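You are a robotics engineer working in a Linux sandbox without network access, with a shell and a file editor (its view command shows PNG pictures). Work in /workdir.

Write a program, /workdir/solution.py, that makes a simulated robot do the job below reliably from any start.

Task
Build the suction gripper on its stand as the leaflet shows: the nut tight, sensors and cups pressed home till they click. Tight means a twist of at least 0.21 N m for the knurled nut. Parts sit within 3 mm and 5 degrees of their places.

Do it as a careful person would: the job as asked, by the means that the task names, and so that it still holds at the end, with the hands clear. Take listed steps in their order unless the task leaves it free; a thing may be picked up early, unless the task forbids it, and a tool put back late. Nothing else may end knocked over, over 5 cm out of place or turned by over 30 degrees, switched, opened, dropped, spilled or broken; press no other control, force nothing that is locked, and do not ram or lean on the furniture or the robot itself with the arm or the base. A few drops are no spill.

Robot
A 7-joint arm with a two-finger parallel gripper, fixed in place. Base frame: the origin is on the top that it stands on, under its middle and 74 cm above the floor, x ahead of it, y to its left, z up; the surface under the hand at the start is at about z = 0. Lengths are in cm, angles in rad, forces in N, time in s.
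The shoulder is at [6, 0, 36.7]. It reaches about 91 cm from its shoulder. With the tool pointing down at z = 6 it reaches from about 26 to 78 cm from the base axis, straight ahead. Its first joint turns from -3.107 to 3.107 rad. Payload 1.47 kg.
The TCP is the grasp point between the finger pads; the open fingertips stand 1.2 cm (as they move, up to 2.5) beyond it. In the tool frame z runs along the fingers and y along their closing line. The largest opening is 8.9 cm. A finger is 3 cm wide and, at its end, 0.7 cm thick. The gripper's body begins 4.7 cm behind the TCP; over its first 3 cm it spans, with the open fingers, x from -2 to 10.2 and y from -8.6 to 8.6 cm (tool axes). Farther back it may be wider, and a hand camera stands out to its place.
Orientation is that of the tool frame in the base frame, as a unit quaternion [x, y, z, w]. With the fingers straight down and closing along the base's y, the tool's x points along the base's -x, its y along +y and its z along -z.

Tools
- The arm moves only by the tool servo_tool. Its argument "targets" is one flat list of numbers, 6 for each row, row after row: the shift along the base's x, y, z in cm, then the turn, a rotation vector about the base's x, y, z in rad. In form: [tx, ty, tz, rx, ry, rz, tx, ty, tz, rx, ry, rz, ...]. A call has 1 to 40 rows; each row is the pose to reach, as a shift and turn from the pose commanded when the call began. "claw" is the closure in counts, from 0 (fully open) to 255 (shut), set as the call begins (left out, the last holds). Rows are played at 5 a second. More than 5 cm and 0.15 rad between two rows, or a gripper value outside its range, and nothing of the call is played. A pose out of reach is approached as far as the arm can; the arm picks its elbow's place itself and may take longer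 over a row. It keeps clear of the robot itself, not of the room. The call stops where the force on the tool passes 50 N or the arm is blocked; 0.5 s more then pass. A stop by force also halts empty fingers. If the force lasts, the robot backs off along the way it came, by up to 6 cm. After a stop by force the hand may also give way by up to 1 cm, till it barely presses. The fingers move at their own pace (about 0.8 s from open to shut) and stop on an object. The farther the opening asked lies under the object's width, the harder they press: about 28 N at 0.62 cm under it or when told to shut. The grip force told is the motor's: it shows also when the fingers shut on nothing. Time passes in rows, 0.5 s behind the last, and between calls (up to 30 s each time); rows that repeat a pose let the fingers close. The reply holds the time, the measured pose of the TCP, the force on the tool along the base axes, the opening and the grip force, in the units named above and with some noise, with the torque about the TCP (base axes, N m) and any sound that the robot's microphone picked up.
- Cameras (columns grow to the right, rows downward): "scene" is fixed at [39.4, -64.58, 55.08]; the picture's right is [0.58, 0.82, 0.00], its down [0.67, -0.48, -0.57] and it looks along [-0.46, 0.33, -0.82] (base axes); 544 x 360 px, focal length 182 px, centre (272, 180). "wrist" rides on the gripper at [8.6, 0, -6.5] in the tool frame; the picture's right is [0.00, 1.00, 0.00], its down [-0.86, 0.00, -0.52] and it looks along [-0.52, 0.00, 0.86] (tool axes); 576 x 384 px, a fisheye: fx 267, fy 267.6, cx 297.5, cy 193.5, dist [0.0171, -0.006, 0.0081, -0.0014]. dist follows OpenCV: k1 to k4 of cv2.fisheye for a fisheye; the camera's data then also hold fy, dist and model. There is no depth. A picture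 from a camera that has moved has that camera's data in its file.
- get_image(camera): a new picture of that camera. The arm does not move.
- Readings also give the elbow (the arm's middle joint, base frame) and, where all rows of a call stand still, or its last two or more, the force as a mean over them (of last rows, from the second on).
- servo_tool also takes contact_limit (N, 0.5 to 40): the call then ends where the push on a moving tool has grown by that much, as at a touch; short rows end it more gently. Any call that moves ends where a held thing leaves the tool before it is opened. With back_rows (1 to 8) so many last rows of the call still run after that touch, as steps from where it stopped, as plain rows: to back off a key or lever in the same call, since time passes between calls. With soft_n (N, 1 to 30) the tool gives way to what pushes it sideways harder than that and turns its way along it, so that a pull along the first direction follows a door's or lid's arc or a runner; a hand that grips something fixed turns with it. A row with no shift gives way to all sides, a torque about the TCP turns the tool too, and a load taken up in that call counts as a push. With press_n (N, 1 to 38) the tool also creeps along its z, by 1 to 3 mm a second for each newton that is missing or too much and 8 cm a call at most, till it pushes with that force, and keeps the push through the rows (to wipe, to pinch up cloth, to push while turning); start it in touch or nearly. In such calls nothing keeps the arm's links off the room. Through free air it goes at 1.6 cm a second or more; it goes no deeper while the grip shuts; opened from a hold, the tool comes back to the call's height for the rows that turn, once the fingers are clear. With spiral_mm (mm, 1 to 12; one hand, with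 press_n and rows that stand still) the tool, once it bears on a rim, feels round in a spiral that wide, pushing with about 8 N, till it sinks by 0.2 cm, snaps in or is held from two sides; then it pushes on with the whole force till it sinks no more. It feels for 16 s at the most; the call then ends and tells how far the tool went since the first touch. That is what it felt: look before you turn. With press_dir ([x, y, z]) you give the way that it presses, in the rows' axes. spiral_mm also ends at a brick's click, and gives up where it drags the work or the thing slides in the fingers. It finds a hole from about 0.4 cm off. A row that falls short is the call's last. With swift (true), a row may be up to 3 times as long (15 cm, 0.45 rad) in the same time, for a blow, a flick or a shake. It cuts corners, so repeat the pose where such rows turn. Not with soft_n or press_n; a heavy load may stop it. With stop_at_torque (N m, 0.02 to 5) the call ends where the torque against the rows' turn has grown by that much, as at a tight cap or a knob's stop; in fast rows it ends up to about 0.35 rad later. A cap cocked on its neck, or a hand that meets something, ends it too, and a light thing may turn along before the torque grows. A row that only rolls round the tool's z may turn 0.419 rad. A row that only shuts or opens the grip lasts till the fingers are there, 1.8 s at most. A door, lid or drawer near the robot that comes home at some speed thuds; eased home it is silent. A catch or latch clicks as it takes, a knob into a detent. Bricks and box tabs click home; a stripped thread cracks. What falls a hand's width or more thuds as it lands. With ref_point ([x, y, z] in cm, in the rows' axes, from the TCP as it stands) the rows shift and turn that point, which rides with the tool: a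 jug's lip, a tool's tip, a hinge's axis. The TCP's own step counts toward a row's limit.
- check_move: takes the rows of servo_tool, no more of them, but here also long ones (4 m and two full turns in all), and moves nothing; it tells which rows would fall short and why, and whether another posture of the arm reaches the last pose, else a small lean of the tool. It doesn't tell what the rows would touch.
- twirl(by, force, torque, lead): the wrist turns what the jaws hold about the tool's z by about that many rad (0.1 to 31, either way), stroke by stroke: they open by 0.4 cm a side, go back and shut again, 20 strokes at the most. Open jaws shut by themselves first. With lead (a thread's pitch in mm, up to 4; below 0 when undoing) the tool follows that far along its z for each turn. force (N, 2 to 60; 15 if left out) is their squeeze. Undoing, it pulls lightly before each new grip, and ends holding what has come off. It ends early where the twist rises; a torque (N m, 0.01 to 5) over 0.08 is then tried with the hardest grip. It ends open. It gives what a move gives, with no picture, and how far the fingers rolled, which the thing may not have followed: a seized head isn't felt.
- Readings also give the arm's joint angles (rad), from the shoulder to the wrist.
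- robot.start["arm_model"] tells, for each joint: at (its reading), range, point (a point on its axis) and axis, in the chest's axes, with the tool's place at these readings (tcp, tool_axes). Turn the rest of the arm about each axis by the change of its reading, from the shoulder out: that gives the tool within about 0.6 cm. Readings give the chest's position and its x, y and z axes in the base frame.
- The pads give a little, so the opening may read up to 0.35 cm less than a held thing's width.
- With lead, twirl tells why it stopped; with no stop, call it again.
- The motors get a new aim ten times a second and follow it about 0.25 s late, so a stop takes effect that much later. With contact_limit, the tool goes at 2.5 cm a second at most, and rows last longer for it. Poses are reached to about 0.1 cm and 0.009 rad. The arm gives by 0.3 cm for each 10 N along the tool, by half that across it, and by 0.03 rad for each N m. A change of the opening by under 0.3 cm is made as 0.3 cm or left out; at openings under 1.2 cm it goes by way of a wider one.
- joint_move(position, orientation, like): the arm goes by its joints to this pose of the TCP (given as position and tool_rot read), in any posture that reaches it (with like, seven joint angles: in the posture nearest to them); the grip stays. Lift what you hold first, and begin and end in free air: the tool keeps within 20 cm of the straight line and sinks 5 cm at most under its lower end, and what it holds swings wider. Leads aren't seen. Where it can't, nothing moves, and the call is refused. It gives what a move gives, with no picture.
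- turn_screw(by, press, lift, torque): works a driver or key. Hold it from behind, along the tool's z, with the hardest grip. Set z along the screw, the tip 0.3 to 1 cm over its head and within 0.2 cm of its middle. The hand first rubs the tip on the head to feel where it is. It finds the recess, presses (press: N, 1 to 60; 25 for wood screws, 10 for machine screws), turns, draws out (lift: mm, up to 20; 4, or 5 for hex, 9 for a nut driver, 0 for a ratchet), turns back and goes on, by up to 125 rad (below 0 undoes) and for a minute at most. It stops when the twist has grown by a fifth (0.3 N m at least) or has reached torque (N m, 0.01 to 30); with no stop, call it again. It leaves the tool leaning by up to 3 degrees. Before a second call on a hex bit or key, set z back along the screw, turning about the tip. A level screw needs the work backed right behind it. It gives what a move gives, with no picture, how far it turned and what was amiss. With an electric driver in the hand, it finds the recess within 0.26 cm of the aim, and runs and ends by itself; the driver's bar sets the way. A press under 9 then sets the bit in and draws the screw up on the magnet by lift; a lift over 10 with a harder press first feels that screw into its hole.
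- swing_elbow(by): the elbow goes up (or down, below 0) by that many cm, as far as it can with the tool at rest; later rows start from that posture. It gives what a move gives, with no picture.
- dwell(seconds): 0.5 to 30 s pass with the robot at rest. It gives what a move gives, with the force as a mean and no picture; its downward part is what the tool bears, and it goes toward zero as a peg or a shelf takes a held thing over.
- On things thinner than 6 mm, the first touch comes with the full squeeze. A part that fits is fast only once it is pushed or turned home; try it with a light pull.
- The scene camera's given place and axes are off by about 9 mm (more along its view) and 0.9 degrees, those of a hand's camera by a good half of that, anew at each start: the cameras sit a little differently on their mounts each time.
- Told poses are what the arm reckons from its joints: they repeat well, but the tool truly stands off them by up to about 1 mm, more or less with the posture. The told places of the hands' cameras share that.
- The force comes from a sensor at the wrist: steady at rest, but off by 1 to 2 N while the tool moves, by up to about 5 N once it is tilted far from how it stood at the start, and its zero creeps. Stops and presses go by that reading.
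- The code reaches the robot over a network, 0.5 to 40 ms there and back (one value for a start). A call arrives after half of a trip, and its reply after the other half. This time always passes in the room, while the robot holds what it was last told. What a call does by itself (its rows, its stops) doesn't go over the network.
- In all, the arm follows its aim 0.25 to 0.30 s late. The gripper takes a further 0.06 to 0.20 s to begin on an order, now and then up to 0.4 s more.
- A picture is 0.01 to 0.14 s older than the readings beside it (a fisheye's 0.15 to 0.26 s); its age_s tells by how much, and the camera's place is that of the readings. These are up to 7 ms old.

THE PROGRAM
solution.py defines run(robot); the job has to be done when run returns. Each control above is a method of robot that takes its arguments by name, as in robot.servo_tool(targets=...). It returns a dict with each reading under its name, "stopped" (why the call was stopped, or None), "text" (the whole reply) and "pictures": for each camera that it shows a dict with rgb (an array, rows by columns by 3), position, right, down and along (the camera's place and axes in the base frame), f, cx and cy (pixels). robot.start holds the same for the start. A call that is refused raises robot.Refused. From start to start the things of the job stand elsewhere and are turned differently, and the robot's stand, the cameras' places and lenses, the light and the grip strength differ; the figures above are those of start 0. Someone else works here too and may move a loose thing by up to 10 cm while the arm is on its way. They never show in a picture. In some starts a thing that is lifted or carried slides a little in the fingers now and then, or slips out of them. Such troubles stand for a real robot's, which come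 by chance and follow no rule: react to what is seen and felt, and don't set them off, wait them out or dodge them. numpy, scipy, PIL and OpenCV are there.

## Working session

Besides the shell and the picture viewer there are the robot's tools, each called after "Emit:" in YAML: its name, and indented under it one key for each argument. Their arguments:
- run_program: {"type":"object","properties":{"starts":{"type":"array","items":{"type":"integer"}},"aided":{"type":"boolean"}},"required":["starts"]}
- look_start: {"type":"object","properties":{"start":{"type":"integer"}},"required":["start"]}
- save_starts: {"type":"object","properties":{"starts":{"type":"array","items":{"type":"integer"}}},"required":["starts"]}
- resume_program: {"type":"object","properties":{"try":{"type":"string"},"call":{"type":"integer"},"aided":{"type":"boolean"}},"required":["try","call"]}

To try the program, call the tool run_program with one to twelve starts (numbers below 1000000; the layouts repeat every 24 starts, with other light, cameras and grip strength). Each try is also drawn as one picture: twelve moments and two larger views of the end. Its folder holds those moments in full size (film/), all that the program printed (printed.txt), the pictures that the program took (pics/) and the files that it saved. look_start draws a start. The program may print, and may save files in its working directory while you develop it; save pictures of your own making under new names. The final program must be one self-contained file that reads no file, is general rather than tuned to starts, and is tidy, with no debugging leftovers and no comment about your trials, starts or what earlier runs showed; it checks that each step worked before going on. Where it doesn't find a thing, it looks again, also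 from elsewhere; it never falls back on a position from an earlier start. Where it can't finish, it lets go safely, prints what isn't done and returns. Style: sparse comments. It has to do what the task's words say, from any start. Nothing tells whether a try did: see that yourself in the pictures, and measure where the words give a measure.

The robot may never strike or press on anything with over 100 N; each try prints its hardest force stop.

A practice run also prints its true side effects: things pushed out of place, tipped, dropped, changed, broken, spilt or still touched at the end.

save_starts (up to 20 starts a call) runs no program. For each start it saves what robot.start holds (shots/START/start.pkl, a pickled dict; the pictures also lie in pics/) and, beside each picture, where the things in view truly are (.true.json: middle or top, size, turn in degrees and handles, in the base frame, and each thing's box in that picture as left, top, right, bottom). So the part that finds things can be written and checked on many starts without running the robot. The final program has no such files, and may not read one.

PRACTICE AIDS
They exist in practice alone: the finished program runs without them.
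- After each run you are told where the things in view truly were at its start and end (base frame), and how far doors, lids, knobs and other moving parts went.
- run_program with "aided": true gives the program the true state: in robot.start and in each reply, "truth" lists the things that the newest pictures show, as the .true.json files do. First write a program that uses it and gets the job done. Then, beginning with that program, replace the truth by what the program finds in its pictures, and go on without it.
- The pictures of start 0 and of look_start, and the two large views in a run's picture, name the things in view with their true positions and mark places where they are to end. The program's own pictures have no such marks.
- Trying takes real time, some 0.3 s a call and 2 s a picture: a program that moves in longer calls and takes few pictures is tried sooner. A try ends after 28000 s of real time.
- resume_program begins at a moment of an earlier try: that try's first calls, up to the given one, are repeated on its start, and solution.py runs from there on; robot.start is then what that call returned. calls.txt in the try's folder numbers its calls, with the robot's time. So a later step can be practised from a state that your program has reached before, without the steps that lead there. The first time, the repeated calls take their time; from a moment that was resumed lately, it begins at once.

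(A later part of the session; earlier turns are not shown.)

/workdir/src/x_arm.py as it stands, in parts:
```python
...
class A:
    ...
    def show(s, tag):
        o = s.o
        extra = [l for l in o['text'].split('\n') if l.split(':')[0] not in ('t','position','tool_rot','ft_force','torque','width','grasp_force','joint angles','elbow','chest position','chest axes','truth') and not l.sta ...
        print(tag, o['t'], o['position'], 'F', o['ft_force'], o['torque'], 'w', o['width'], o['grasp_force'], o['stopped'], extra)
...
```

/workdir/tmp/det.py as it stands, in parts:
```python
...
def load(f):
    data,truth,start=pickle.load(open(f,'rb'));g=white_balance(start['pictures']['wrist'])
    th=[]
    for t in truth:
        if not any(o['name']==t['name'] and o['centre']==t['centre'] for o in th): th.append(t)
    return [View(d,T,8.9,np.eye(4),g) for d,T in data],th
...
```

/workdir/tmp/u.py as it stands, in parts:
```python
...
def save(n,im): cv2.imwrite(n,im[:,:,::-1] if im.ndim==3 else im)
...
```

```bash
cd /workdir; cat src/70_job.py src/x_debug.py; cat build.sh
```

```text
# ---------------------------------------------------------------- the job

# The steps of the leaflet: the part, what it goes on, and its seat there.
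STEPS = ([('carrier', 'stand', (0, 0, BLOCK_TOP))] + [('stem', 'carrier', (x, y, 0.07)) for x, y in CORNERS]
         + [('guide', 'carrier', (0, 0, 2.4)), ('nut', 'guide', (0, 0, 0.8))]
         + [('sensor', 'guide', (x, y, -0.17)) for x, y in GROMMETS] + [('cup', 'guide', (x, y, 3.2)) for x, y in CORNERS])
# How far above its seat a part can first touch, and how far above it it may rest once it is in its hole.
ENTRY = {'carrier': (4.55, 0.3), 'stem': (0.93, 0.4), 'guide': (4.0, 0.3), 'nut': (1.35, 1.0), 'sensor': (1.2, 1.0),
         'cup': (0.78, 0.45)}
# Where to look, in the stand's axes, from how far, and how the camera is turned.
SURVEY = [(0, 0, 24, 1.5), (-14, 9, 32, 1.0), (-36, 2, 32, 0), (-18, -10, 32, -0.7), (0, -2, 24, -1.5),
          (13, -16, 32, -0.7), (33, -14, 32, 0), (33, 9, 32, 0), (13, 8, 30, 0.7)]
NUT_TORQUE = 0.3
THREAD_MM = 1.25
MOST_PUSH = 32


class Builder:
    def __init__(self, robot):
        self.robot, self.world = robot, World()
        self.arm = Arm(robot, self.world)
        self.planner = Planner(self.world, self.arm.chain)
        self.done, self.searches = 0, 0

    def build(self):
        self.persist(self.find_place)
        self.persist(self.clear_stand)
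        for step in STEPS:
            self.persist(lambda: self.mount(*step))
            self.done += 1

    def persist(self, step):
        """Repeats a step till it tells that it is through, and sorts things out after each mishap."""
        trouble, mishaps = None, 0
        for _ in range(24):
            try:
                if trouble:
                    self.recover()
                    trouble = None
                if step():
                    return
            except Mishap as mishap:
                print(f'{mishap}; trying again')
                trouble, mishaps = mishap, mishaps + 1
                if mishaps > 7:
                    break
        raise trouble or Mishap('no part could be brought into reach')

    # ------------------------------------------------------------ looking

    def find_place(self):
        arm, world = self.arm, self.world
        views = [arm.look()]
        below = SHOULDER * (1, 1, 0) + 38 * unit((arm.tool[:3, 3] - SHOULDER) * (1, 1, 0))
        for turn in (0, 1.5, -1.5, 0):
            stand = find_stand(views)
            if stand and merit(stand) > 0.35:
                world.stand = stand
                views += arm.look_at(stand.T[:3, 3], 44)
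                stand = find_stand(views)
                if stand and merit(stand) > 0.25 and find_leaflet(stand.T, views).score > 0.4:
                    break
            views += arm.look_at(below, 46, turn)
        else:
            world.stand = None
            raise Mishap('the stand was not found')
        world.stand = stand
        world.find_bounds(views)
        views += self.survey()
        arm.mount = calibrate([stand], views, world.things, arm.mount)
        world.find_bounds(views)
        world.loose = []
        world.find_frames(views)
        arm.mount = calibrate([b for b in world.things if b.kind in ('stand', *FRAMES)], views, world.things, arm.mount)
        world.find_small(views)
        debug_world(self, views)  # DEBUG
        if any(map(world.lacking, COUNTS)):
            self.search()
        return True

    def survey(self, turned=0.0, stops=SURVEY):
        return [view for x, y, distance, turn in stops
                for view in self.arm.look_at(apply(self.world.stand.T, (x, y, 0)), distance, wrap(turn + turned))]

    def search(self):
        """Looks the table over again, forgets what has moved and finds what is lacking."""
        world = self.world
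        self.searches += 1
        views = self.survey((0.6, -0.6, 1.2)[self.searches % 3])
        for closer in (False, True):
            if closer:
                views += self.survey(0, [(9 * np.cos(a), 8 * np.sin(a), 22, a - 1) for a in np.arange(5) * 1.26 + self.searches])
            world.loose = [b for b in world.loose if self.is_there(b, nearest_views(views, b.centre, 4))]
            world.find_bounds(views)
            world.find_frames(views)
            world.find_small(views)
            if any(map(world.lacking, COUNTS)):
                world.find_small(views, 11)
            if not any(map(world.lacking, COUNTS)):
                break
        debug_world(self, views)  # DEBUG

    def is_there(self, part, views):
        spin = 0.1 if part.kind in FRAMES or np.sin(tilt(part)) > 0.1 else 0
        fit(part, views, self.world.things, (0.5, 0.5, 0.02, 0, 0, spin))
        return merit(part) > PLAIN[part.kind] + 0.1

    def refind(self, part, view):
        """Fixes a part's place from close by, and checks that its neighbours have stayed."""
        world = self.world
        for other in world.loose:
            if other is not part and np.linalg.norm(other.centre - part.centre) < 18:
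                check = fit(Body(other.kind, other.T), [view], [b for b in world.things if b is not other],
                            (0.2, 0.2, 0.02, 0, 0, 0), (3, 2))
                if check.seen > 40 and check.score < 0.15:
                    raise Mishap(f'a {other.kind} has moved')
        if not self.is_there(part, [view]):
            others = [b for b in world.things if b is not part]
            if part.kind in LOOKS:
                at = mark(part) * (1, 1, 0)
                found = best_rest(part.kind, at + world.floor(at, part.centre[2]) * Z, [view], others)
                if merit(found) > merit(part):
                    part.T, part.score, part.seen = found.T, found.score, found.seen
            if merit(part) < PLAIN[part.kind]:
                world.loose.remove(part)
                raise Mishap(f'the {part.kind} is not where it was')

    def check_hold(self, view):
        """Finds how the part sits in the fingers, where it may have slid."""
        arm, part = self.arm, self.arm.held
        others, axes = self.world.things, arm.tool[:3, :3]
        spin = 0.02 * (part.kind in FRAMES)
        firm = fit(Body(part.kind, part.T), [view], others, (0.04, 0.1, 0.02, 0.002, 0.002, spin), (3, 2, 2), axes)
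        slid = fit(Body(part.kind, part.T), [view], others, (0.4, 0.1, 0.4, 0.004, 0.1, spin), (14, 10, 6, 4, 2, 2), axes,
                   apply(arm.tool, 1.8 * Z))
        best = slid if slid.score > firm.score + 0.15 else firm
        debug_hold(self, firm, slid)  # DEBUG
        part.T, arm.hold = best.T, inv(arm.tool) @ best.T

    # ------------------------------------------------------------ handling

    def take(self, part, plan):
        """Grips and lifts a part by the grasp that plan gives; returns that grasp, or None where there is none."""
        arm = self.arm
        for _ in range(3):
            grasp = plan(part)
            if grasp is None:
                return None
            say(f' take {part.kind} {fmt(part.T)} by {fmt(grasp.tool)} open {grasp.opening:.1f} cost {grasp.cost:.2f} legs {len(grasp.way)}', grasp.place is not None and fmt(grasp.place))  # DEBUG
            arm.set_width(grasp.opening)
            arm.travel(grasp.way[-1])
            before = part.T
            self.refind(part, arm.look())
            change = part.T @ inv(before)
            debug_part(self, part, 'seen')  # DEBUG
            if np.linalg.norm(apply(change, grasp.point) - grasp.point) < 0.4 and angle(part.axis, before[:3, 2]) < 0.12:
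                break
        way = [change @ T for T in grasp.way]
        for k in range(len(way) - 2, -1, -1):
            if arm.creep(way[k], 5, tries=2) > 0.3:
                self.back_out(way[k + 1:])
                raise Mishap(f'the way to the {part.kind} is blocked')
        arm.line(way[0], rest=1)
        arm.set_width(0)
        if not -0.6 < arm.width - grasp.width < 0.3:
            say('   width', arm.width)  # DEBUG
            arm.set_width(grasp.opening)
            self.back_out(way[1:])
            raise Mishap(f'the grip on the {part.kind} failed')
        point = apply(inv(arm.tool) @ change, grasp.point)
        turn = np.arctan2(*(inv(arm.tool) @ part.T)[:2, 0][::-1]) if part.kind in FRAMES else 0
        square = pose(turn=(np.round(turn / (np.pi / 2)) * np.pi / 2 - turn) * Z)
        arm.held, arm.hold = part, pose(point * (1, 0, 1)) @ square @ pose(-point) @ inv(arm.tool) @ part.T
        self.world.loose.remove(part)
        say('   width', arm.width, 'point', point.round(2))  # DEBUG
        for T in way[1:]:
            arm.line(T, step=1.5)
        return grasp

    def back_out(self, way):
        for T in way:
            self.arm.line(T, step=1.5)

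    def let_go(self, more=1.3):
        arm = self.arm
        part, arm.held = arm.held, None
        arm.set_width(max(arm.width, GRIPS[part.kind][0][1]) + more)
        return part

    def rise(self, least=0.0):
        arm = self.arm
        arm.shift(max(least, CRUISE + 0.3 - arm.lowest(arm.tool)) * Z, step=1.5, rest=2)

    def put_down(self, place, lean):
        """Sets the held part on the table, leaning by that much, with the tool about at place."""
        arm, part = self.arm, self.arm.held
        arm.travel(shifted(place, (CRUISE + 0.3) * Z))
        view, planned = arm.look(), lean_in_hand(arm.tool, part)
        at = apply(place @ arm.hold, part.shape.centre) * (1, 1, 0)
        self.check_hold(view)
        pitch = np.arcsin(place[2, 0]) + wrap(lean_in_hand(arm.tool, part) - planned)
        place = self.planner.set_down(part, arm.hold, arm.width, at, heading(place[:3, 0]), pitch)[0]
        arm.line(shifted(place, 1.2 * Z))
        short = arm.creep(shifted(place, -0.4 * Z), 3, 0.2, 2)
        self.let_go(1.5)
        self.rise()
        if part.kind in LOOKS:
            rest = min(LOOKS[part.kind][2], key=lambda r: abs(r - tilt(part)))
            part.T = resting(part.kind, mark(part) * (1, 1, 0), rest, heading(part.axis)).T
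        else:
            part.T = pose(part.T[:3, 3] * (1, 1, 0), heading(part.T[:3, 0]) * Z)
        self.world.loose.append(part)
        say(f'   put down short {short - 0.4:.2f}')  # DEBUG
        self.refind(part, arm.look())
        debug_part(self, part, 'put')  # DEBUG

    def move_aside(self, part):
        grasp = self.take(part, self.planner.aside)
        if grasp:
            self.put_down(grasp.place, 0)
        return bool(grasp)

    def put_back(self):
        """Sets whatever the hand holds down in the open."""
        arm, part = self.arm, self.arm.held
        lean = lean_in_hand(arm.tool, part)
        for pitch in (lean, lean - np.pi / 2, lean + np.pi / 2, 0):
            place = self.planner.place(part, Grasp(arm.tool, arm.width, None, 0), wrap(pitch), {})
            if place is not None:
                return self.put_down(place, 0)
        raise Mishap(f'there is no room for the {part.kind}')

    def recover(self):
        self.rise(2)
        if self.arm.held:
            self.put_back()
        elif self.world.table is not None:
            self.arm.set_width(OPEN)
            self.search()

    def clear_stand(self):
        """Moves one of the parts away that the growing gripper would shut in; tells whether none is left."""
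        world, frames, built = self.world, {'stand': self.world.stand.T}, []
        for kind, base, seat in STEPS:
            built.append(Body(kind, frames[base] @ pose(seat)))
            frames[kind] = built[-1].T
        near = [b for b in world.loose if b.kind != 'carrier' and min(c.gap(apply(b.T, b.shape.skin), 11) for c in built) < 11]
        for part in sorted(near, key=lambda b: -b.centre[2]):
            if min(b.gap(apply(part.T, part.shape.skin)) for b in built) < 1 or not self.planner.direct(part, built):
                if self.move_aside(part):
                    return False
        return True

    # ------------------------------------------------------------ mounting

    def mount(self, kind, base, seat):
        """Mounts a part, or else brings one nearer to a grasp; tells whether it is mounted."""
        world = self.world
        parts = sorted((b for b in world.loose if b.kind == kind), key=lambda b: np.linalg.norm(b.centre - world.stand.centre))
        if not parts:
            raise Mishap(f'no {kind} was found')
        for part in parts:
            if self.take(part, self.planner.direct):
                self.insert(part, next(b for b in world.things if b.kind == base and b not in world.loose), pose(seat))
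                return True
        neighbours = [b for b in world.loose if b.kind != kind and any(np.linalg.norm(b.centre - p.centre) < 12 for p in parts)]
        if not any(self.move_aside(b) for b in parts + neighbours):
            raise Mishap(f'no {kind} can be gripped')
        return False

    def insert(self, part, base, seat):
        arm, world = self.arm, self.world
        entry, inside = ENTRY[part.kind]
        for attempt in range(3):
            arm.travel(shifted(self.planner.over(part, arm.hold, base.T @ seat, world.stand.T), (entry + 1.6) * Z))
            view = arm.look()
            self.check_hold(view)
            was = base.T  # DEBUG
            fit(base, [view], world.things + [part], (0.15, 0.15, 0.04, 0, 0, 0.012), (4, 3, 2, 2))
            say(f'   base moved {(base.T - was)[:3, 3].round(2)} {np.degrees(turn_between(was, base.T)[2]):.2f} score {base.score:.2f} {base.seen}')  # DEBUG
            goal = self.planner.over(part, arm.hold, base.T @ seat, world.stand.T)
            arm.line(shifted(goal, (entry + 0.7) * Z), rest=2)
            arm.line(shifted(goal, (entry + 0.6) * Z), rest=1)
            if self.sink(goal, inside) and (part.kind not in ('sensor', 'cup') or self.press()):
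                break
            arm.shift((goal[2, 3] + entry + 1.6 - arm.tool[2, 3]) * Z, step=0.5)
        else:
            raise Mishap(f'the {part.kind} does not go in')
        self.let_go()
        if part.kind == 'nut':
            self.tighten(part)
        self.rise(5)
        part.T = base.T @ seat if part.kind not in FRAMES else pose((base.T @ seat)[:3, 3], heading(base.T[:3, 0]) * Z)
        self.confirm(part)
        world.mounted.append(part)

    def sink(self, goal, inside):
        """Lowers the part into its hole, feeling for it where it lands on the rim."""
        arm = self.arm
        for k in range(3):
            arm.creep(shifted(arm.tool, (goal[2, 3] - 0.3 - arm.tool[2, 3]) * Z), 4, 0.25)
            short = arm.tool[2, 3] - goal[2, 3]
            say(f'   sink short {short:.2f} off {(arm.tool - goal)[:2, 3].round(2)}')  # DEBUG
            if short < inside or k == 2:
                break
            arm.shift(0 * Z, rest=2, press_n=8, spiral_mm=3.5, press_dir=[0, 0, -1])
            if arm.tool[2, 3] - goal[2, 3] > short - 0.15:
                break
        return arm.tool[2, 3] - goal[2, 3] < inside + 0.15

    def press(self):
        """Pushes harder step by step till the part clicks."""
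        arm = self.arm
        zero, clicked = min(arm.force[2], 2), False
        for _ in range(16):
            arm.shift(-0.25 * Z, rest=1)
            clicked = bool(arm.heard)
            if clicked or arm.force[2] - zero > MOST_PUSH:
                break
        say('   press', clicked, arm.force, arm.tool[2, 3])  # DEBUG
        arm.shift(max(arm.force[2] - zero - 3, 0) * 0.04 * Z, rest=1)
        return clicked

    def tighten(self, nut):
        arm = self.arm
        arm.line(pitched(apply(nut.T, 0.35 * Z) + tip_depth(2.7) * Z, heading(arm.tool[:3, 0])), step=0.5, rest=1)
        stops = 0
        for _ in range(7):
            reply = arm.note(self.robot.twirl(by=2 if stops else 25, lead=THREAD_MM, torque=NUT_TORQUE))
            stops = stops + 1 if 'torque' in (arm.stopped or '') else 0
            if stops == 2:
                return
        raise Mishap('the nut does not get tight')

    def confirm(self, part):
        """Checks by eye, from up to three sides, that a part sits in its seat."""
        arm, seat = self.arm, part.T
        for turn in (None, 1.2, -1.2):
            for view in [arm.look()] if turn is None else arm.look_at(part.centre, 19, turn, (0, 0.35)):
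                part.T = seat
                fit(part, [view], self.world.things, (0.15, 0.15, 0.03, 0, 0, 0.01 * (part.kind in FRAMES)), (4, 3, 2, 2))
                say(f'   confirm {part.kind} {(part.T - seat)[:3, 3].round(2)} score {part.score:.2f} {part.seen}')  # DEBUG
                debug_part(self, part, 'mounted')  # DEBUG
                if merit(part) > PLAIN[part.kind] and np.linalg.norm((part.T - seat)[:3, 3]) < 0.28:
                    return
        raise Mishap(f'the {part.kind} is not in its seat')

    def finish(self):
        """Leaves the hand empty and clear of everything."""
        arm = self.arm
        try:
            if arm.held:
                self.rise(2)
                self.put_back()
        except Mishap as mishap:
            print(mishap)
        if arm.held:
            arm.creep(shifted(arm.tool, -arm.lowest(arm.tool) * Z))
            self.let_go()
        arm.shift(max(24 - arm.lowest(arm.tool), 0) * Z)


def run(robot):
    robot = Spy(robot)  # DEBUG
    builder = Builder(robot)
    try:
        builder.build()
        print('The gripper is built.')
    except Mishap as mishap:
        print(f'Giving up: {mishap}. Not mounted: ' + ', '.join(kind for kind, _, _ in STEPS[builder.done:]))
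    builder.finish()
    debug_end(builder)  # DEBUG


import pickle, time
np.set_printoptions(suppress=True, linewidth=200)
LOG = open('log.txt', 'w') if __name__ != '__main__' and 'NOLOG' not in globals() else None
_print = print
NOTES = []
def say(*a):
    _print(*a, file=LOG, flush=True)
def print(*a):
    say('##', *a)
    NOTES.append(' '.join(map(str, a))) if LOG else 0
NAMES = {'carrier frame':'carrier','guide frame':'guide','cup stem':'stem','suction cup':'cup','board sensor':'sensor','knurled nut':'nut','parts holder':'holder','leaflet':'leaflet'}
def fmt(T): return f"{T[:3,3].round(2)} yaw {np.degrees(heading(T[:3,0])):.1f} tilt {np.degrees(angle(T[:3,2],Z)):.0f}"
class Spy:
    def __init__(s, robot):
        s.r, s.truth, s.seen, s.n, s.pics, s.t0, s.arm = robot, [], [], 0, 0, time.time(), None
    def __getattr__(s, k):
        f = getattr(s.r, k)
        if k in ('start', 'Refused'): return f
        def call(**kw):
            o = f(**kw); s.n += 1
            if k == 'get_image':
                s.truth = o.get('truth', []); s.seen += s.truth; s.pics += 1
                pickle.dump((o['pictures']['wrist'], s.arm.tool, s.arm.width, s.arm.mount, s.arm.gains, s.truth), open(f'v{s.n}.pkl', 'wb'))
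            return o
        return call
def debug_reply(arm, o):
    arm.robot.arm = arm
    skip = ('t:','position','tool_rot','ft_force','torque','width','grasp_force','joint angles','elbow','chest position','chest axes','truth','mean force','joints allow','stops so far','arm_model')
    extra = [l.replace("the force on the tool changed by as much as was asked; the commanded pose now lies on the row's line, as far along as the tool got", 'touch') for l in o['text'].split('\n') if not l.startswith(skip)]
    if extra and o['t'] > 0: say(f'     |{arm.robot.n}', o['t'], o['position'], 'F', o['ft_force'], 'w', o['width'], extra)
def truly(truth, part):
    c = [(np.linalg.norm(part.centre - t['centre']), k) for k, t in enumerate(truth) if NAMES.get(t['name']) == part.kind]
    if not c: return ''
    t = truth[min(c)[1]]
    return f"err {(part.centre - t['centre']).round(1)} T{t['tilt']}" + (f" Y{t['yaw']}" if part.kind in FRAMES else '')
def debug_part(b, part, tag):
    say(f'   {tag}@{b.robot.n} {fmt(part.T)} score {part.score:.2f} {part.seen}', truly(b.robot.truth, part))
def debug_hold(b, firm, slid):
    H = inv(b.arm.tool); f = lambda p: f'{((H @ p.T) - b.arm.hold)[:3, 3].round(2)} {np.degrees(turn_between(b.arm.hold, H @ p.T)).round(1)} {p.score:.2f} {p.seen}'
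    say(f'   hold@{b.robot.n} w {b.arm.width} firm', f(firm), 'slid', f(slid), truly(b.robot.truth, firm))
def debug_world(b, views):
    w = b.world
    say(f'world@{b.robot.n} stand', fmt(w.stand.T), 'mount', b.arm.mount[:3, 3].round(2), 'extent', np.round(w.extent), f'leaflet {w.leaflet.score:.2f}', 'lacking', [k for k in COUNTS if w.lacking(k)])
    for p in w.loose: say('   ', p.kind, fmt(p.T), f'{p.score:.2f} {p.seen}', truly(b.robot.seen[::-1], p))
    pickle.dump(([(v.data, v.tool) for v in views], b.robot.seen, b.robot.start), open(f'survey{b.searches}.pkl', 'wb')); b.robot.seen = []
def debug_end(b):
    _print(' | '.join(NOTES)[-600:], f'[{b.robot.n} calls, {b.robot.pics} pictures, {time.time() - b.robot.t0:.0f} s, cpu {time.process_time():.0f}]')
#!/bin/bash
# build.sh dev|final
cd /workdir
if [ "$1" = final ]; then cat src/[1-7]0_*.py | grep -v '# DEBUG$' > solution.py; else cat src/[1-7]0_*.py src/x_debug.py > solution.py; fi
python3 -c "compile(open('/workdir/solution.py').read(),'s','exec')"
```

```bash
cd /workdir; grep -v '^    [a-z]' runs/016_start1/log.txt | cut -c1-200 | head -150; ls runs/016_start0 | head -20; ls runs/016_start0/film
```

```text
world@31 stand [48.27 21.55  0.01] yaw 0.1 tilt 0 mount [-0.28 -0.51  0.76] extent [-58.  60. -41.  37.] leaflet 0.94 lacking []
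 take sensor [41.34 29.59  0.01] yaw 0.0 tilt 0 by [41.34 29.59  4.61] yaw 39.9 tilt 180 open 2.9 cost 0.00 legs 2 [53.29  2.55  4.6 ] yaw 3.1 tilt 180
   seen@35 [41.29 29.61  0.01] yaw 0.0 tilt 0 score 0.80 72 err [ 0.2  0.1 -0. ] T0
   width 1.4 point [-0.01  0.07  1.55]
   hold@43 w 1.36 firm [ 0.03 -0.    0.01] [-0.  0.  0.] 0.34 18 slid [ 0.14  0.   -0.12] [ 0.  -4.3  0. ] 0.57 21 err [0.2 0.  0. ] T1
     |45 76.0 [52.82, 2.51, 4.6] F [-0.5, 0.1, 0.2] w 1.36 ['stopped in row 7: touch']
     |46 77.0 [52.81, 2.51, 4.6] F [-0.3, 0.0, 0.3] w 1.36 ['stopped in row 2: touch']
   put down short 0.19
   put@49 [53.18  2.49 -0.  ] yaw -3.1 tilt 0 score 0.73 73 err [ 0.2 -0.  -0. ] T0
 take cup [52.78 16.09  0.  ] yaw 0.0 tilt 0 by [52.84 15.19  2.74] yaw 94.0 tilt 180 open 4.1 cost 1.72 legs 2 [59.39 -2.41  2.74] yaw -2.6 tilt 180
   seen@53 [52.77 16.09  0.  ] yaw 0.0 tilt 0 score 0.93 87 err [ 0.3  0.1 -0. ] T0
   width 2.16 point [0.91 0.02 1.15]
   hold@60 w 2.16 firm [ 0.02 -0.03  0.01] [ 0. -0. -0.] 0.51 38 slid [-0.07  0.11  0.08] [-0.  -0.5 -0. ] 0.65 34 err [ 0.2  0.1 -0.1] T0
     |62 109.5 [59.31, -2.41, 2.72] F [-0.4, 0.5, 0.7] w 2.16 ['stopped in row 9: touch']
   put down short -0.08
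   put@65 [60.4  -2.5  -0.01] yaw 177.1 tilt 0 score 0.92 94 err [ 0.3  0.  -0. ] T0
 take cup [47.57 28.24 -0.  ] yaw 0.0 tilt 0 by [47.54 28.69  2.73] yaw 94.2 tilt 180 open 4.1 cost 0.34 legs 2 [51.74 -6.52  2.74] yaw -8.1 tilt 180
   seen@70 [47.53 28.23 -0.  ] yaw 0.0 tilt 0 score 0.59 98 err [ 0.2  0.  -0. ] T0
   width 2.16 point [-0.5   0.01  1.11]
   hold@78 w 2.16 firm [0.06 0.09 0.02] [-0.  0. -0.] 0.55 35 slid [-0.09  0.08  0.16] [-0.  -2.5 -0. ] 0.63 37 err [ 0.1 -0.1 -0. ] T2
     |80 138.1 [51.78, -6.42, 2.75] F [-0.2, 0.0, 0.5] w 2.16 ['stopped in row 8: touch']
     |81 139.2 [51.76, -6.4, 2.75] F [-0.2, 0.5, 1.0] w 2.16 ['stopped in row 2: touch']
   put down short -0.03
   put@84 [51.51 -6.34 -0.01] yaw -102.3 tilt 0 score 0.91 96 err [ 0.3 -0.  -0. ] T0
 take nut [46.37 13.54  0.01] yaw 0.0 tilt 0 by [46.37 13.54  2.79] yaw -71.5 tilt 180 open 4.2 cost 0.24 legs 2 [ 59.3  -11.45   2.78] yaw -12.1 tilt 180
## a stem has moved; trying again
world@117 stand [48.27 21.55  0.01] yaw 0.1 tilt 0 mount [-0.28 -0.51  0.76] extent [-58.  60. -41.  37.] leaflet 0.93 lacking []
 take nut [46.35 13.55  0.01] yaw 0.0 tilt 0 by [46.35 13.55  2.79] yaw -71.4 tilt 180 open 4.2 cost 0.24 legs 2 [ 59.31 -11.44   2.78] yaw -12.1 tilt 180
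   seen@121 [46.31 13.55  0.01] yaw 0.0 tilt 0 score 0.67 64 err [ 0.2  0.  -0. ] T0
   width 2.68 point [ 0.02 -0.03  1.73]
   hold@128 w 2.68 firm [0.05 0.01 0.02] [-0.  0. -0.] 0.85 40 slid [-0.03  0.01  0.08] [-0.  -0.6 -0. ] 0.88 40 err [0.2 0.  0. ] T1
     |130 216.8 [59.25, -11.41, 2.76] F [-0.4, 0.2, 0.7] w 2.68 ['stopped in row 8: touch']
     |131 217.9 [59.25, -11.41, 2.76] F [-0.4, 0.1, 0.9] w 2.68 ['stopped in row 3: touch']
   put down short 0.00
   put@134 [ 59.33 -11.43  -0.  ] yaw -0.1 tilt 0 score 0.68 64 err [ 0.2 -0.  -0. ] T0
 take carrier [25.31 26.71 -0.04] yaw 2.2 tilt 0 by [25.31 26.71  2.51] yaw 2.2 tilt 180 open 5.1 cost 0.14 legs 2 False
   seen@139 [25.28 26.74 -0.04] yaw 2.2 tilt 0 score 0.69 163 err [ 0.2  0.  -0. ] T0 Y2.0
   width 3.6 point [ 0.02 -0.03  2.05]
   hold@147 w 3.6 firm [-0.06  0.08 -0.04] [ 0.   0.  -0.1] 0.79 102 slid [-0.06  0.08 -0.06] [ 0.  -0.1 -0.1] 0.80 102 err [0.2 0.  0. ] T0 Y0.0
   base moved [ 0.04  0.   -0.  ] -0.23 score 0.49 66
     |150 245.5 [48.34, 21.66, 13.32] F [-0.2, 0.0, -1.9] w 3.6 ['stopped in row 5: touch']
     |151 246.5 [48.34, 21.66, 13.32] F [-0.2, -0.1, -1.8] w 3.6 ['stopped in row 3: touch']
     |152 247.5 [48.34, 21.67, 13.33] F [-0.1, 0.1, -1.4] w 3.6 ['stopped in row 2: touch']
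   sink short 4.60 off [-0.01  0.05]
     |153 252.8 [48.23, 21.56, 8.74] F [-0.2, 0.0, -1.9] w 3.6 ['the tool went since the first touch: [-0.12, -0.11, -4.58]', 'stopped in row 3: it sank and bears again, or is held from two sides; the
     |154 253.9 [48.25, 21.57, 8.75] F [-0.1, 0.1, -1.7] w 3.6 ['stopped in row 2: touch']
   sink short 0.02 off [-0.1  -0.05]
   confirm carrier [-0.05 -0.   -0.  ] score 0.89 110
   mounted@157 [48.25 21.54  6.21] yaw -0.4 tilt 0 score 0.89 110 err [0.3 0.  0. ] T0 Y-1.0
 take stem [35.43 25.91  0.03] yaw 0.0 tilt 0 by [35.43 25.91  5.81] yaw 41.4 tilt 180 open 2.3 cost 0.00 legs 2 False
   seen@162 [35.38 25.96  0.03] yaw 0.0 tilt 0 score 0.71 84 err [ 0.2  0.1 -0. ] T0
   width 0.81 point [-0.06  0.06  1.37]
   hold@169 w 0.81 firm [0.01 0.03 0.01] [-0. -0.  0.] 0.83 21 slid [-0.05  0.03  0.08] [ 0.  -0.1  0. ] 0.92 21 err [0.2 0.1 0. ] T0
   base moved [ 0.01 -0.03  0.01] -0.06 score 0.81 127
     |172 276.4 [42.8, 17.33, 12.07] F [-0.7, 0.2, 2.3] w 0.81 ['stopped in row 8: touch']
   sink short 0.00 off [ 0.01 -0.06]
   confirm stem [ 0.06 -0.06 -0.01] score 0.69 60
   mounted@175 [42.8  17.3   6.28] yaw -0.4 tilt 0 score 0.69 60 err [ 0.2  0.  -0.1] T0
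 take stem [57.44 32.1   0.04] yaw 0.0 tilt 0 by [57.44 32.1   5.82] yaw 32.0 tilt 180 open 2.3 cost 0.00 legs 2 False
   seen@179 [57.45 32.07  0.04] yaw 0.0 tilt 0 score 0.62 84 err [ 0.2  0.1 -0. ] T0
   width 0.81 point [-0.01 -0.03  1.43]
   hold@186 w 0.81 firm [-0.02  0.02 -0.  ] [-0. -0.  0.] 0.97 19 slid [-0.23  0.02  0.18] [-0.  -2.8  0. ] 0.84 20 err [ 0.2  0.1 -0. ] T0
   base moved [-0.01  0.07 -0.01] 0.81 score 0.82 111
     |189 298.7 [42.79, 25.78, 12.12] F [-0.5, -0.5, 3.1] w 0.81 ['stopped in row 8: touch']
     |190 299.9 [42.78, 25.77, 12.12] F [0.2, -0.3, 3.0] w 0.81 ['stopped in row 2: touch']
   sink short 0.01 off [ 0.03 -0.  ]
   confirm stem [ 0.1  -0.04 -0.01] score 0.71 58
   mounted@193 [42.82 25.71  6.27] yaw 0.4 tilt 0 score 0.71 58 err [ 0.2  0.1 -0.1] T0
 take stem [71.06  3.33  0.03] yaw 0.0 tilt 0 by [71.06  3.33  5.8 ] yaw 2.9 tilt 180 open 2.3 cost 0.00 legs 2 False
   seen@197 [70.96  3.27  0.02] yaw 0.0 tilt 0 score 0.73 84 err [ 0.3 -0.  -0. ] T0
   width 0.81 point [-0.01 -0.07  1.36]
   hold@204 w 0.81 firm [0.   0.02 0.  ] [ 0. -0. -0.] 0.96 19 slid [-0.18  0.03  0.17] [-0.  -2.3  0. ] 0.90 20 err [ 0.2  0.1 -0. ] T1
   base moved [ 0.01 -0.1   0.02] -0.52 score 0.89 102
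     |207 323.8 [53.78, 17.34, 12.07] F [-0.3, -0.2, 1.2] w 0.81 ['stopped in row 8: touch']
     |208 325.1 [53.75, 17.31, 12.07] F [-0.5, -0.2, 1.6] w 0.81 ['stopped in row 2: touch']
   sink short 0.02 off [-0.    0.01]
   confirm stem [ 0.03  0.   -0.01] score 0.52 58
   mounted@211 [53.78 17.28  6.29] yaw -0.1 tilt 0 score 0.52 58 err [ 0.2  0.1 -0.1] T0
 take stem [82.58 33.46  0.02] yaw 0.0 tilt 0 by [81.77 33.1   5.47] yaw 23.6 tilt 140 open 2.3 cost 1.19 legs 2 [ 46.47 -13.18   5.45] yaw -18.0 tilt 140
   seen@215 [82.5  33.33  0.02] yaw 0.0 tilt 0 score 0.85 77 err [ 0.2  0.  -0. ] T0
   width 0.81 point [-0.02 -0.01  1.35]
   hold@223 w 0.81 firm [ 0. -0.  0.] [ 0. -0. -0.] 0.00 0 slid [ 0. -0.  0.] [ 0. -0. -0.] 0.00 0 err [ 0.2 -0.  -0. ] T0
     |225 351.4 [46.49, -13.22, 5.41] F [-0.2, 0.4, 0.1] w 0.81 ['stopped in row 8: touch']
     |226 352.5 [46.47, -13.2, 5.41] F [-0.4, 0.8, 0.4] w 0.81 ['stopped in row 2: touch']
   put down short -0.04
   put@229 [ 47.24 -13.45  -0.  ] yaw -161.5 tilt 0 score 0.78 76 err [ 0.2  0.1 -0.1] T0
 take stem [ 47.24 -13.45  -0.  ] yaw -161.5 tilt 0 by [ 47.24 -13.45   5.78] yaw -18.1 tilt 180 open 2.3 cost 0.00 legs 2 False
   seen@234 [ 47.25 -13.48  -0.  ] yaw -161.5 tilt 0 score 0.75 84 err [ 0.2  0.  -0.1] T0
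   width 0.81 point [-0.02 -0.01  1.46]
   hold@242 w 0.81 firm [0.   0.05 0.01] [-0. -0. -0.] 0.89 19 slid [-0.22  0.05  0.22] [-0.  -2.3 -0. ] 0.89 21 err [0.2 0.  0. ] T0
   base moved [ 0.03  0.02 -0.02] 0.23 score 0.92 83
     |245 379.1 [53.82, 25.73, 12.2] F [0.0, -0.5, 1.8] w 0.81 ['stopped in row 8: touch']
     |246 380.3 [53.82, 25.75, 12.18] F [-0.3, -0.9, 1.9] w 0.81 ['stopped in row 2: touch']
   sink short 0.04 off [ 0.02 -0.01]
   confirm stem [-0.01 -0.04 -0.01] score 0.61 54
   mounted@249 [53.77 25.68  6.27] yaw 0.1 tilt 0 score 0.61 54 err [ 0.2  0.1 -0.1] T0
 take guide [29.2   8.99 -0.01] yaw 107.2 tilt 0 by [29.2   8.99  2.54] yaw 107.2 tilt 180 open 5.1 cost 0.23 legs 2 False
   seen@253 [29.18  8.96 -0.01] yaw 107.2 tilt 0 score 0.92 168 err [ 0.3  0.1 -0.1] T0 Y-73.0
   width 3.6 point [-0.01  0.01  2.12]
   hold@261 w 3.6 firm [0.02 0.05 0.01] [-0.   0.1  0.1] 0.47 102 slid [ 0.21  0.06 -0.01] [-0.1 -0.1  0. ] 0.82 102 err [ 0.  -0.  -0.1] T0 Y-180.0
   base moved [-0.01 -0.01  0.  ] -0.23 score 0.70 45
     |264 409.8 [48.1, 21.58, 11.13] F [0.4, 0.0, -1.0] w 3.6 ['stopped in row 20: touch']
   sink short 0.01 off [0.03 0.03]
   confirm guide [-0.03  0.04 -0.03] score 0.76 114
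   mounted@267 [48.25 21.53  8.58] yaw -0.2 tilt 0 score 0.76 114 err [ 0.1  0.  -0.1] T0 Y180.0
 take nut [ 59.33 -11.43  -0.  ] yaw -0.1 tilt 0 by [ 59.33 -11.43   2.78] yaw -12.1 tilt 180 open 4.2 cost 0.00 legs 2 False
   seen@272 [ 59.31 -11.43  -0.  ] yaw -0.1 tilt 0 score 0.68 64 err [ 0.2 -0.  -0. ] T0
   width 2.68 point [-0.03  0.05  1.78]
   hold@280 w 2.68 firm [-0.03  0.05 -0.01] [ 0. -0. -0.] 0.96 25 slid [-0.09  0.05  0.03] [ 0.  -0.1  0. ] 0.95 25 err [0.2 0.1 0. ] T0
   base moved [ 0.   -0.01  0.02] 0.02 score 0.79 92
     |283 433.4 [48.32, 21.61, 13.45] F [-0.6, -0.5, 0.6] w 2.68 ['stopped in row 5: touch']
     |284 434.5 [48.32, 21.6, 13.45] F [-0.3, -0.5, 0.7] w 2.68 ['stopped in row 3: touch']
     |285 435.6 [48.3, 21.59, 13.4] F [0.0, -0.7, 0.1] w 2.68 ['stopped in row 3: touch']
   sink short 1.23 off [-0.01  0.02]
     |286 452.9 [48.18, 21.5, 12.86] F [4.7, 3.5, 5.3] w 2.68 ['the tool went since the first touch: [-0.07, -0.06, -0.04]']
     |287 454.0 [48.18, 21.53, 12.86] F [0.1, -0.2, 0.9] w 2.68 ['stopped in row 3: touch']
     |288 455.0 [48.18, 21.52, 12.86] F [0.0, -0.4, 0.9] w 2.68 ['stopped in row 2: touch']
     |289 456.0 [48.19, 21.53, 12.86] F [0.0, -0.3, 0.8] w 2.68 ['stopped in row 2: touch']
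   sink short 0.69 off [-0.12 -0.04]
     |292 520.5 [48.11, 21.54, 12.59] F [0.4, -0.2, 0.2] w 4.08 ['fingers rolled: 18.675', 'strokes: 7']
     |293 580.8 [48.05, 21.58, 12.15] F [-0.1, -0.3, 0.6] w 4.08 ['fingers rolled: 15.708', 'strokes: 6']
     |294 625.8 [48.1, 21.57, 11.99] F [0.2, -0.3, 0.5] w 4.08 ['fingers rolled: 4.084', 'strokes: 5', 'stopped: the twist at the wrist rose to the torque asked for']
     |295 637.4 [48.13, 21.56, 11.98] F [0.1, -0.6, 0.6] w 4.08 ['fingers rolled: 0.017', 'strokes: 2', 'stopped: the twist at the wrist rose to the torque asked for']
   confirm nut [0.03 0.01 0.  ] score 0.86 23
   mounted@297 [48.27 21.53  9.4 ] yaw -0.2 tilt 0 score 0.86 23 err [0.3 0.  0.1] T0
 take sensor [53.23  2.48  0.03] yaw 0.0 tilt 0 by [53.23  2.48  4.62] yaw 3.0 tilt 180 open 2.9 cost 0.00 legs 2 False
   seen@302 [53.18  2.48  0.02] yaw 0.0 tilt 0 score 0.76 71 err [ 0.2 -0.  -0. ] T0
   width 1.4 point [0.02 0.01 1.61]
   hold@310 w 1.4 firm [0.03 0.02 0.01] [ 0. -0. -0.] 0.52 21 slid [ 0.14  0.01 -0.05] [ 0.  -0.4  0. ] 0.66 21 err [ 0.2  0.  -0. ] T1
   base moved [0.05 0.03 0.01] 0.01 score 0.91 111
     |313 660.0 [42.78, 21.57, 14.01] F [0.1, -0.6, 0.6] w 1.36 ['stopped in row 6: touch']
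     |314 661.0 [42.77, 21.57, 14.0] F [-0.2, -0.5, 0.6] w 1.36 ['stopped in row 2: touch']
     |315 662.0 [42.77, 21.57, 14.0] F [0.1, -0.5, 0.2] w 1.36 ['stopped in row 2: touch']
   sink short 0.94 off [ 0.02 -0.01]
     |322 668.7 [42.73, 21.59, 13.05] F [-8.5, -5.7, 19.4] w 1.36 ['heard: snap']
   press True [-8.5 -5.7 19.4] 13.05
   confirm sensor [ 0.01 -0.02 -0.  ] score 0.88 36
   mounted@326 [42.81 21.54  8.44] yaw -0.2 tilt 0 score 0.88 36 err [0.2 0.  0. ] T0
 take sensor [65.36 32.21  0.05] yaw 0.0 tilt 0 by [65.36 32.21  4.64] yaw 28.5 tilt 180 open 2.9 cost 0.00 legs 2 False
   seen@330 [65.32 32.11  0.04] yaw 0.0 tilt 0 score 0.75 72 err [0.2 0.  0. ] T0
   width 1.36 point [-0.   -0.01  1.61]
   hold@338 w 1.36 firm [ 0. -0.  0.] [0. 0. 0.] 0.00 0 slid [ 0. -0.  0.] [0. 0. 0.] 0.00 0 err [ 0.2  0.  -0. ] T1
   base moved [-0.08 -0.08  0.02] -0.00 score 0.94 66
     |341 693.7 [53.69, 21.49, 13.22] F [1.0, 0.9, -0.3] w 1.36 ['stopped in row 9: touch']
     |342 694.8 [53.71, 21.5, 13.16] F [0.7, 0.9, 1.1] w 1.36 ['stopped in row 2: touch']
     |343 696.0 [53.7, 21.49, 13.16] F [0.6, 0.7, 1.2] w 1.36 ['stopped in row 2: touch']
   sink short 0.10 off [-0.02  0.05]
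     |348 700.8 [53.75, 21.51, 13.02] F [-9.7, -2.5, 22.3] w 1.36 ['heard: snap']
   press True [-9.7 -2.5 22.3] 13.02
   confirm sensor [0. 0. 0.] score 0.00 0
calls.txt
film
film.png
log.txt
pics
printed.txt
solution.py
survey0.pkl
survey1.pkl
survey2.pkl
survey3.pkl
survey4.pkl
survey5.pkl
survey6.pkl
survey7.pkl
survey8.pkl
v1.pkl
v10.pkl
v104.pkl
v110.pkl
00_0s.png
01_45s.png
02_71s.png
03_117s.png
04_164s.png
05_230s.png
06_285s.png
07_393s.png
08_646s.png
09_841s.png
10_934s.png
11_1057s.png
```

View /workdir/start0/pics/000_wrist.png

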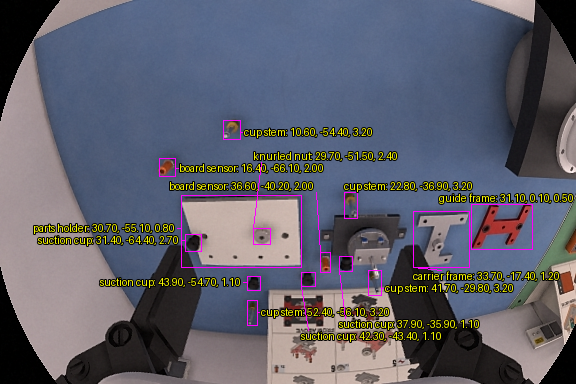

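```bash
cd /workdir; cat tmp/dev.py; cat > tmp/show.py <<'E'
import sys,pickle,numpy as np,cv2
from PIL import Image
# show.py run crop(x0,y0,x1,y1|all) scale calls...
run=sys.argv[1]; crop=sys.argv[2]; s=float(sys.argv[3]); ims=[]
for n in sys.argv[4:]:
    p=pickle.load(open(f'runs/{run}/v{n}.pkl','rb')); im=np.asarray(p[0]['rgb'])
    if crop!='all':
        x0,y0,x1,y1=map(int,crop.split(',')); im=im[y0:y1,x0:x1]
    im=cv2.resize(im,None,fx=s,fy=s,interpolation=cv2.INTER_CUBIC); cv2.putText(im,n,(4,14),0,0.5,(255,255,0),1); ims.append(im)
c=max(1,min(len(ims),1300//ims[0].shape[1]))
while len(ims)%c: ims.append(0*ims[0])
Image.fromarray(np.vstack([np.hstack(ims[i:i+c]) for i in range(0,len(ims),c)])).save('tmp/o.png')
E
python3 tmp/show.py 016_start0 200,120,400,320 2 288 300 311 324 327 330
```

```text
import sys,glob,pickle,json,time
sys.path.insert(0,'/workdir/tmp')
from u import mont,save
for _f in sorted(glob.glob('/workdir/src/[1-8]*.py')): exec(compile(open(_f).read(),_f,'exec'))
MOUNT0=from_axes([8.6,0,-6.5],[0,1,0],[-.518,0,.855])
def oldview(f,mount=None,width=8.9):
    c=pickle.load(open(f,'rb'))['pictures']['wrist'];T=from_axes(c['position'],c['right'],c['along'])
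    return View(c,T@inv(MOUNT0),width,mount)
def overlay(v,bodies,others=(),s=3,crop=None,gain=1.3):
    im=cv2.resize(np.clip(v.rgb*gain,0,255).astype(np.uint8),None,fx=s,fy=s,interpolation=cv2.INTER_CUBIC)
    for b in bodies:
        m=Match(v,b,list(others))
        if not len(m.P): continue
        m.search(2)
        for q,o,w in zip(v.project(apply(b.T,m.P)),m.offset,m.weight):
            q=(q+.5)*s-.5
            cv2.circle(im,(int(round(q[0])),int(round(q[1]))),1,(0,255,0) if abs(o)<.8 and w>.5 else (255,0,255),-1)
    if crop is not None:
        c,r=crop;q=(v.project(np.asarray(c,float))+.5)*s
        im=cv2.getRectSubPix(im,(2*r,2*r),(float(q[0]),float(q[1])))
    return im
def dims(items):
    """items: list of (body, views, others); joint LSQ over face offsets and per-body planar poses"""
    sh=items[0][0].shape;ns=len(sh.mid);nm=len(sh.marks);rows=[];rs=[];ws=[];nb=len(items)
    N=ns*6+nm*2+3*nb
    for k,(b,views,others) in enumerate(items):
      for m in matches([b],views,others):
        m.search(3);r=m.misses(b.T);P=m.P.copy();G=[]
        for a in np.eye(3):
            m.P=P+1e-3*a;G.append((m.misses(b.T)-r)/1e-3)
        G=np.array(G).T;d=abs(sh.distances(P));d+=(sh.material[None]!=m.material[:,None])*9
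        for n,(p,g) in enumerate(zip(P,G)):
            J=np.zeros(N);mk=[j for j,(x,y,z,rr,_) in enumerate(sh.marks) if abs(np.linalg.norm(p-(x,y,z))-rr)<1e-4 and abs(p[2]-z)<1e-4]
            if mk:
                j=mk[0];J[ns*6+2*j]=g@unit(p-sh.marks[j][:3]);J[ns*6+2*j+1]=g[2]
            else:
                i=d[n].argmin();q=p-sh.mid[i];h=sh.half[i];f=(q[2]/h[2]+1)/2
                if sh.round[i]:
                    e=g@unit(q*[1,1,0])
                    if sh.slope[i]: J[i*6]=e*(1-f);J[i*6+1]=e*f
                    else: J[i*6]=e
                else:
                    for a in (0,1):
                        if abs(abs(q[a])-h[a])<1e-4:
                            if abs(sh.mid[i][a])<1e-6: J[i*6+2*a]=g[a]*np.sign(q[a])
                            else: J[i*6+2*a+int(q[a]>0)]=g[a]
                J[i*6+4]=g[2]*(1-f)*(sh.mid[i][2]-h[2]>.01);J[i*6+5]=g[2]*f
            gw=b.T[:3,:3]@g;J[N-3*k-3:N-3*k]=gw[0],gw[1],g@np.cross(Z,p)
            rows.append(J);rs.append(r[n]);ws.append(m.weight[n])
    J=np.array(rows);r=np.array(rs);w0=np.array(ws);x=np.zeros(N)
    for sc in (2,2,1,1,.7,.7,.7):
        w=w0/(1+((r+J@x)/sc)**2)**2;H=J.T@(w[:,None]*J)+np.eye(N)*10;x=-np.linalg.solve(H,J.T@(w*r))
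    sd=np.sqrt(np.diag(np.linalg.inv(H)))
    f=lambda v,j: f'{v+x[j]:.2f}' + ('' if sd[j]<.03 else '?' if sd[j]<.08 else '??')
    for i in range(ns):
        c,h=sh.mid[i],sh.half[i];j=i*6
        if sh.round[i]: s='r '+(f(h[0]-sh.slope[i]*h[2],j)+' '+f(h[0]+sh.slope[i]*h[2],j+1) if sh.slope[i] else f(h[0],j))
        else: s=' '.join('xy'[a]+' '+(f(h[a],j+2*a) if abs(c[a])<1e-6 else f(c[a]-h[a],j+2*a)+'..'+f(c[a]+h[a],j+2*a+1)) for a in (0,1))
        print('  ',s,'z',f(c[2]-h[2],j+4),f(c[2]+h[2],j+5))
    for j,mk in enumerate(sh.marks): print('   mark r',f(mk[3],ns*6+2*j),'z',f(mk[2],ns*6+2*j+1),end=';')
    print()
```

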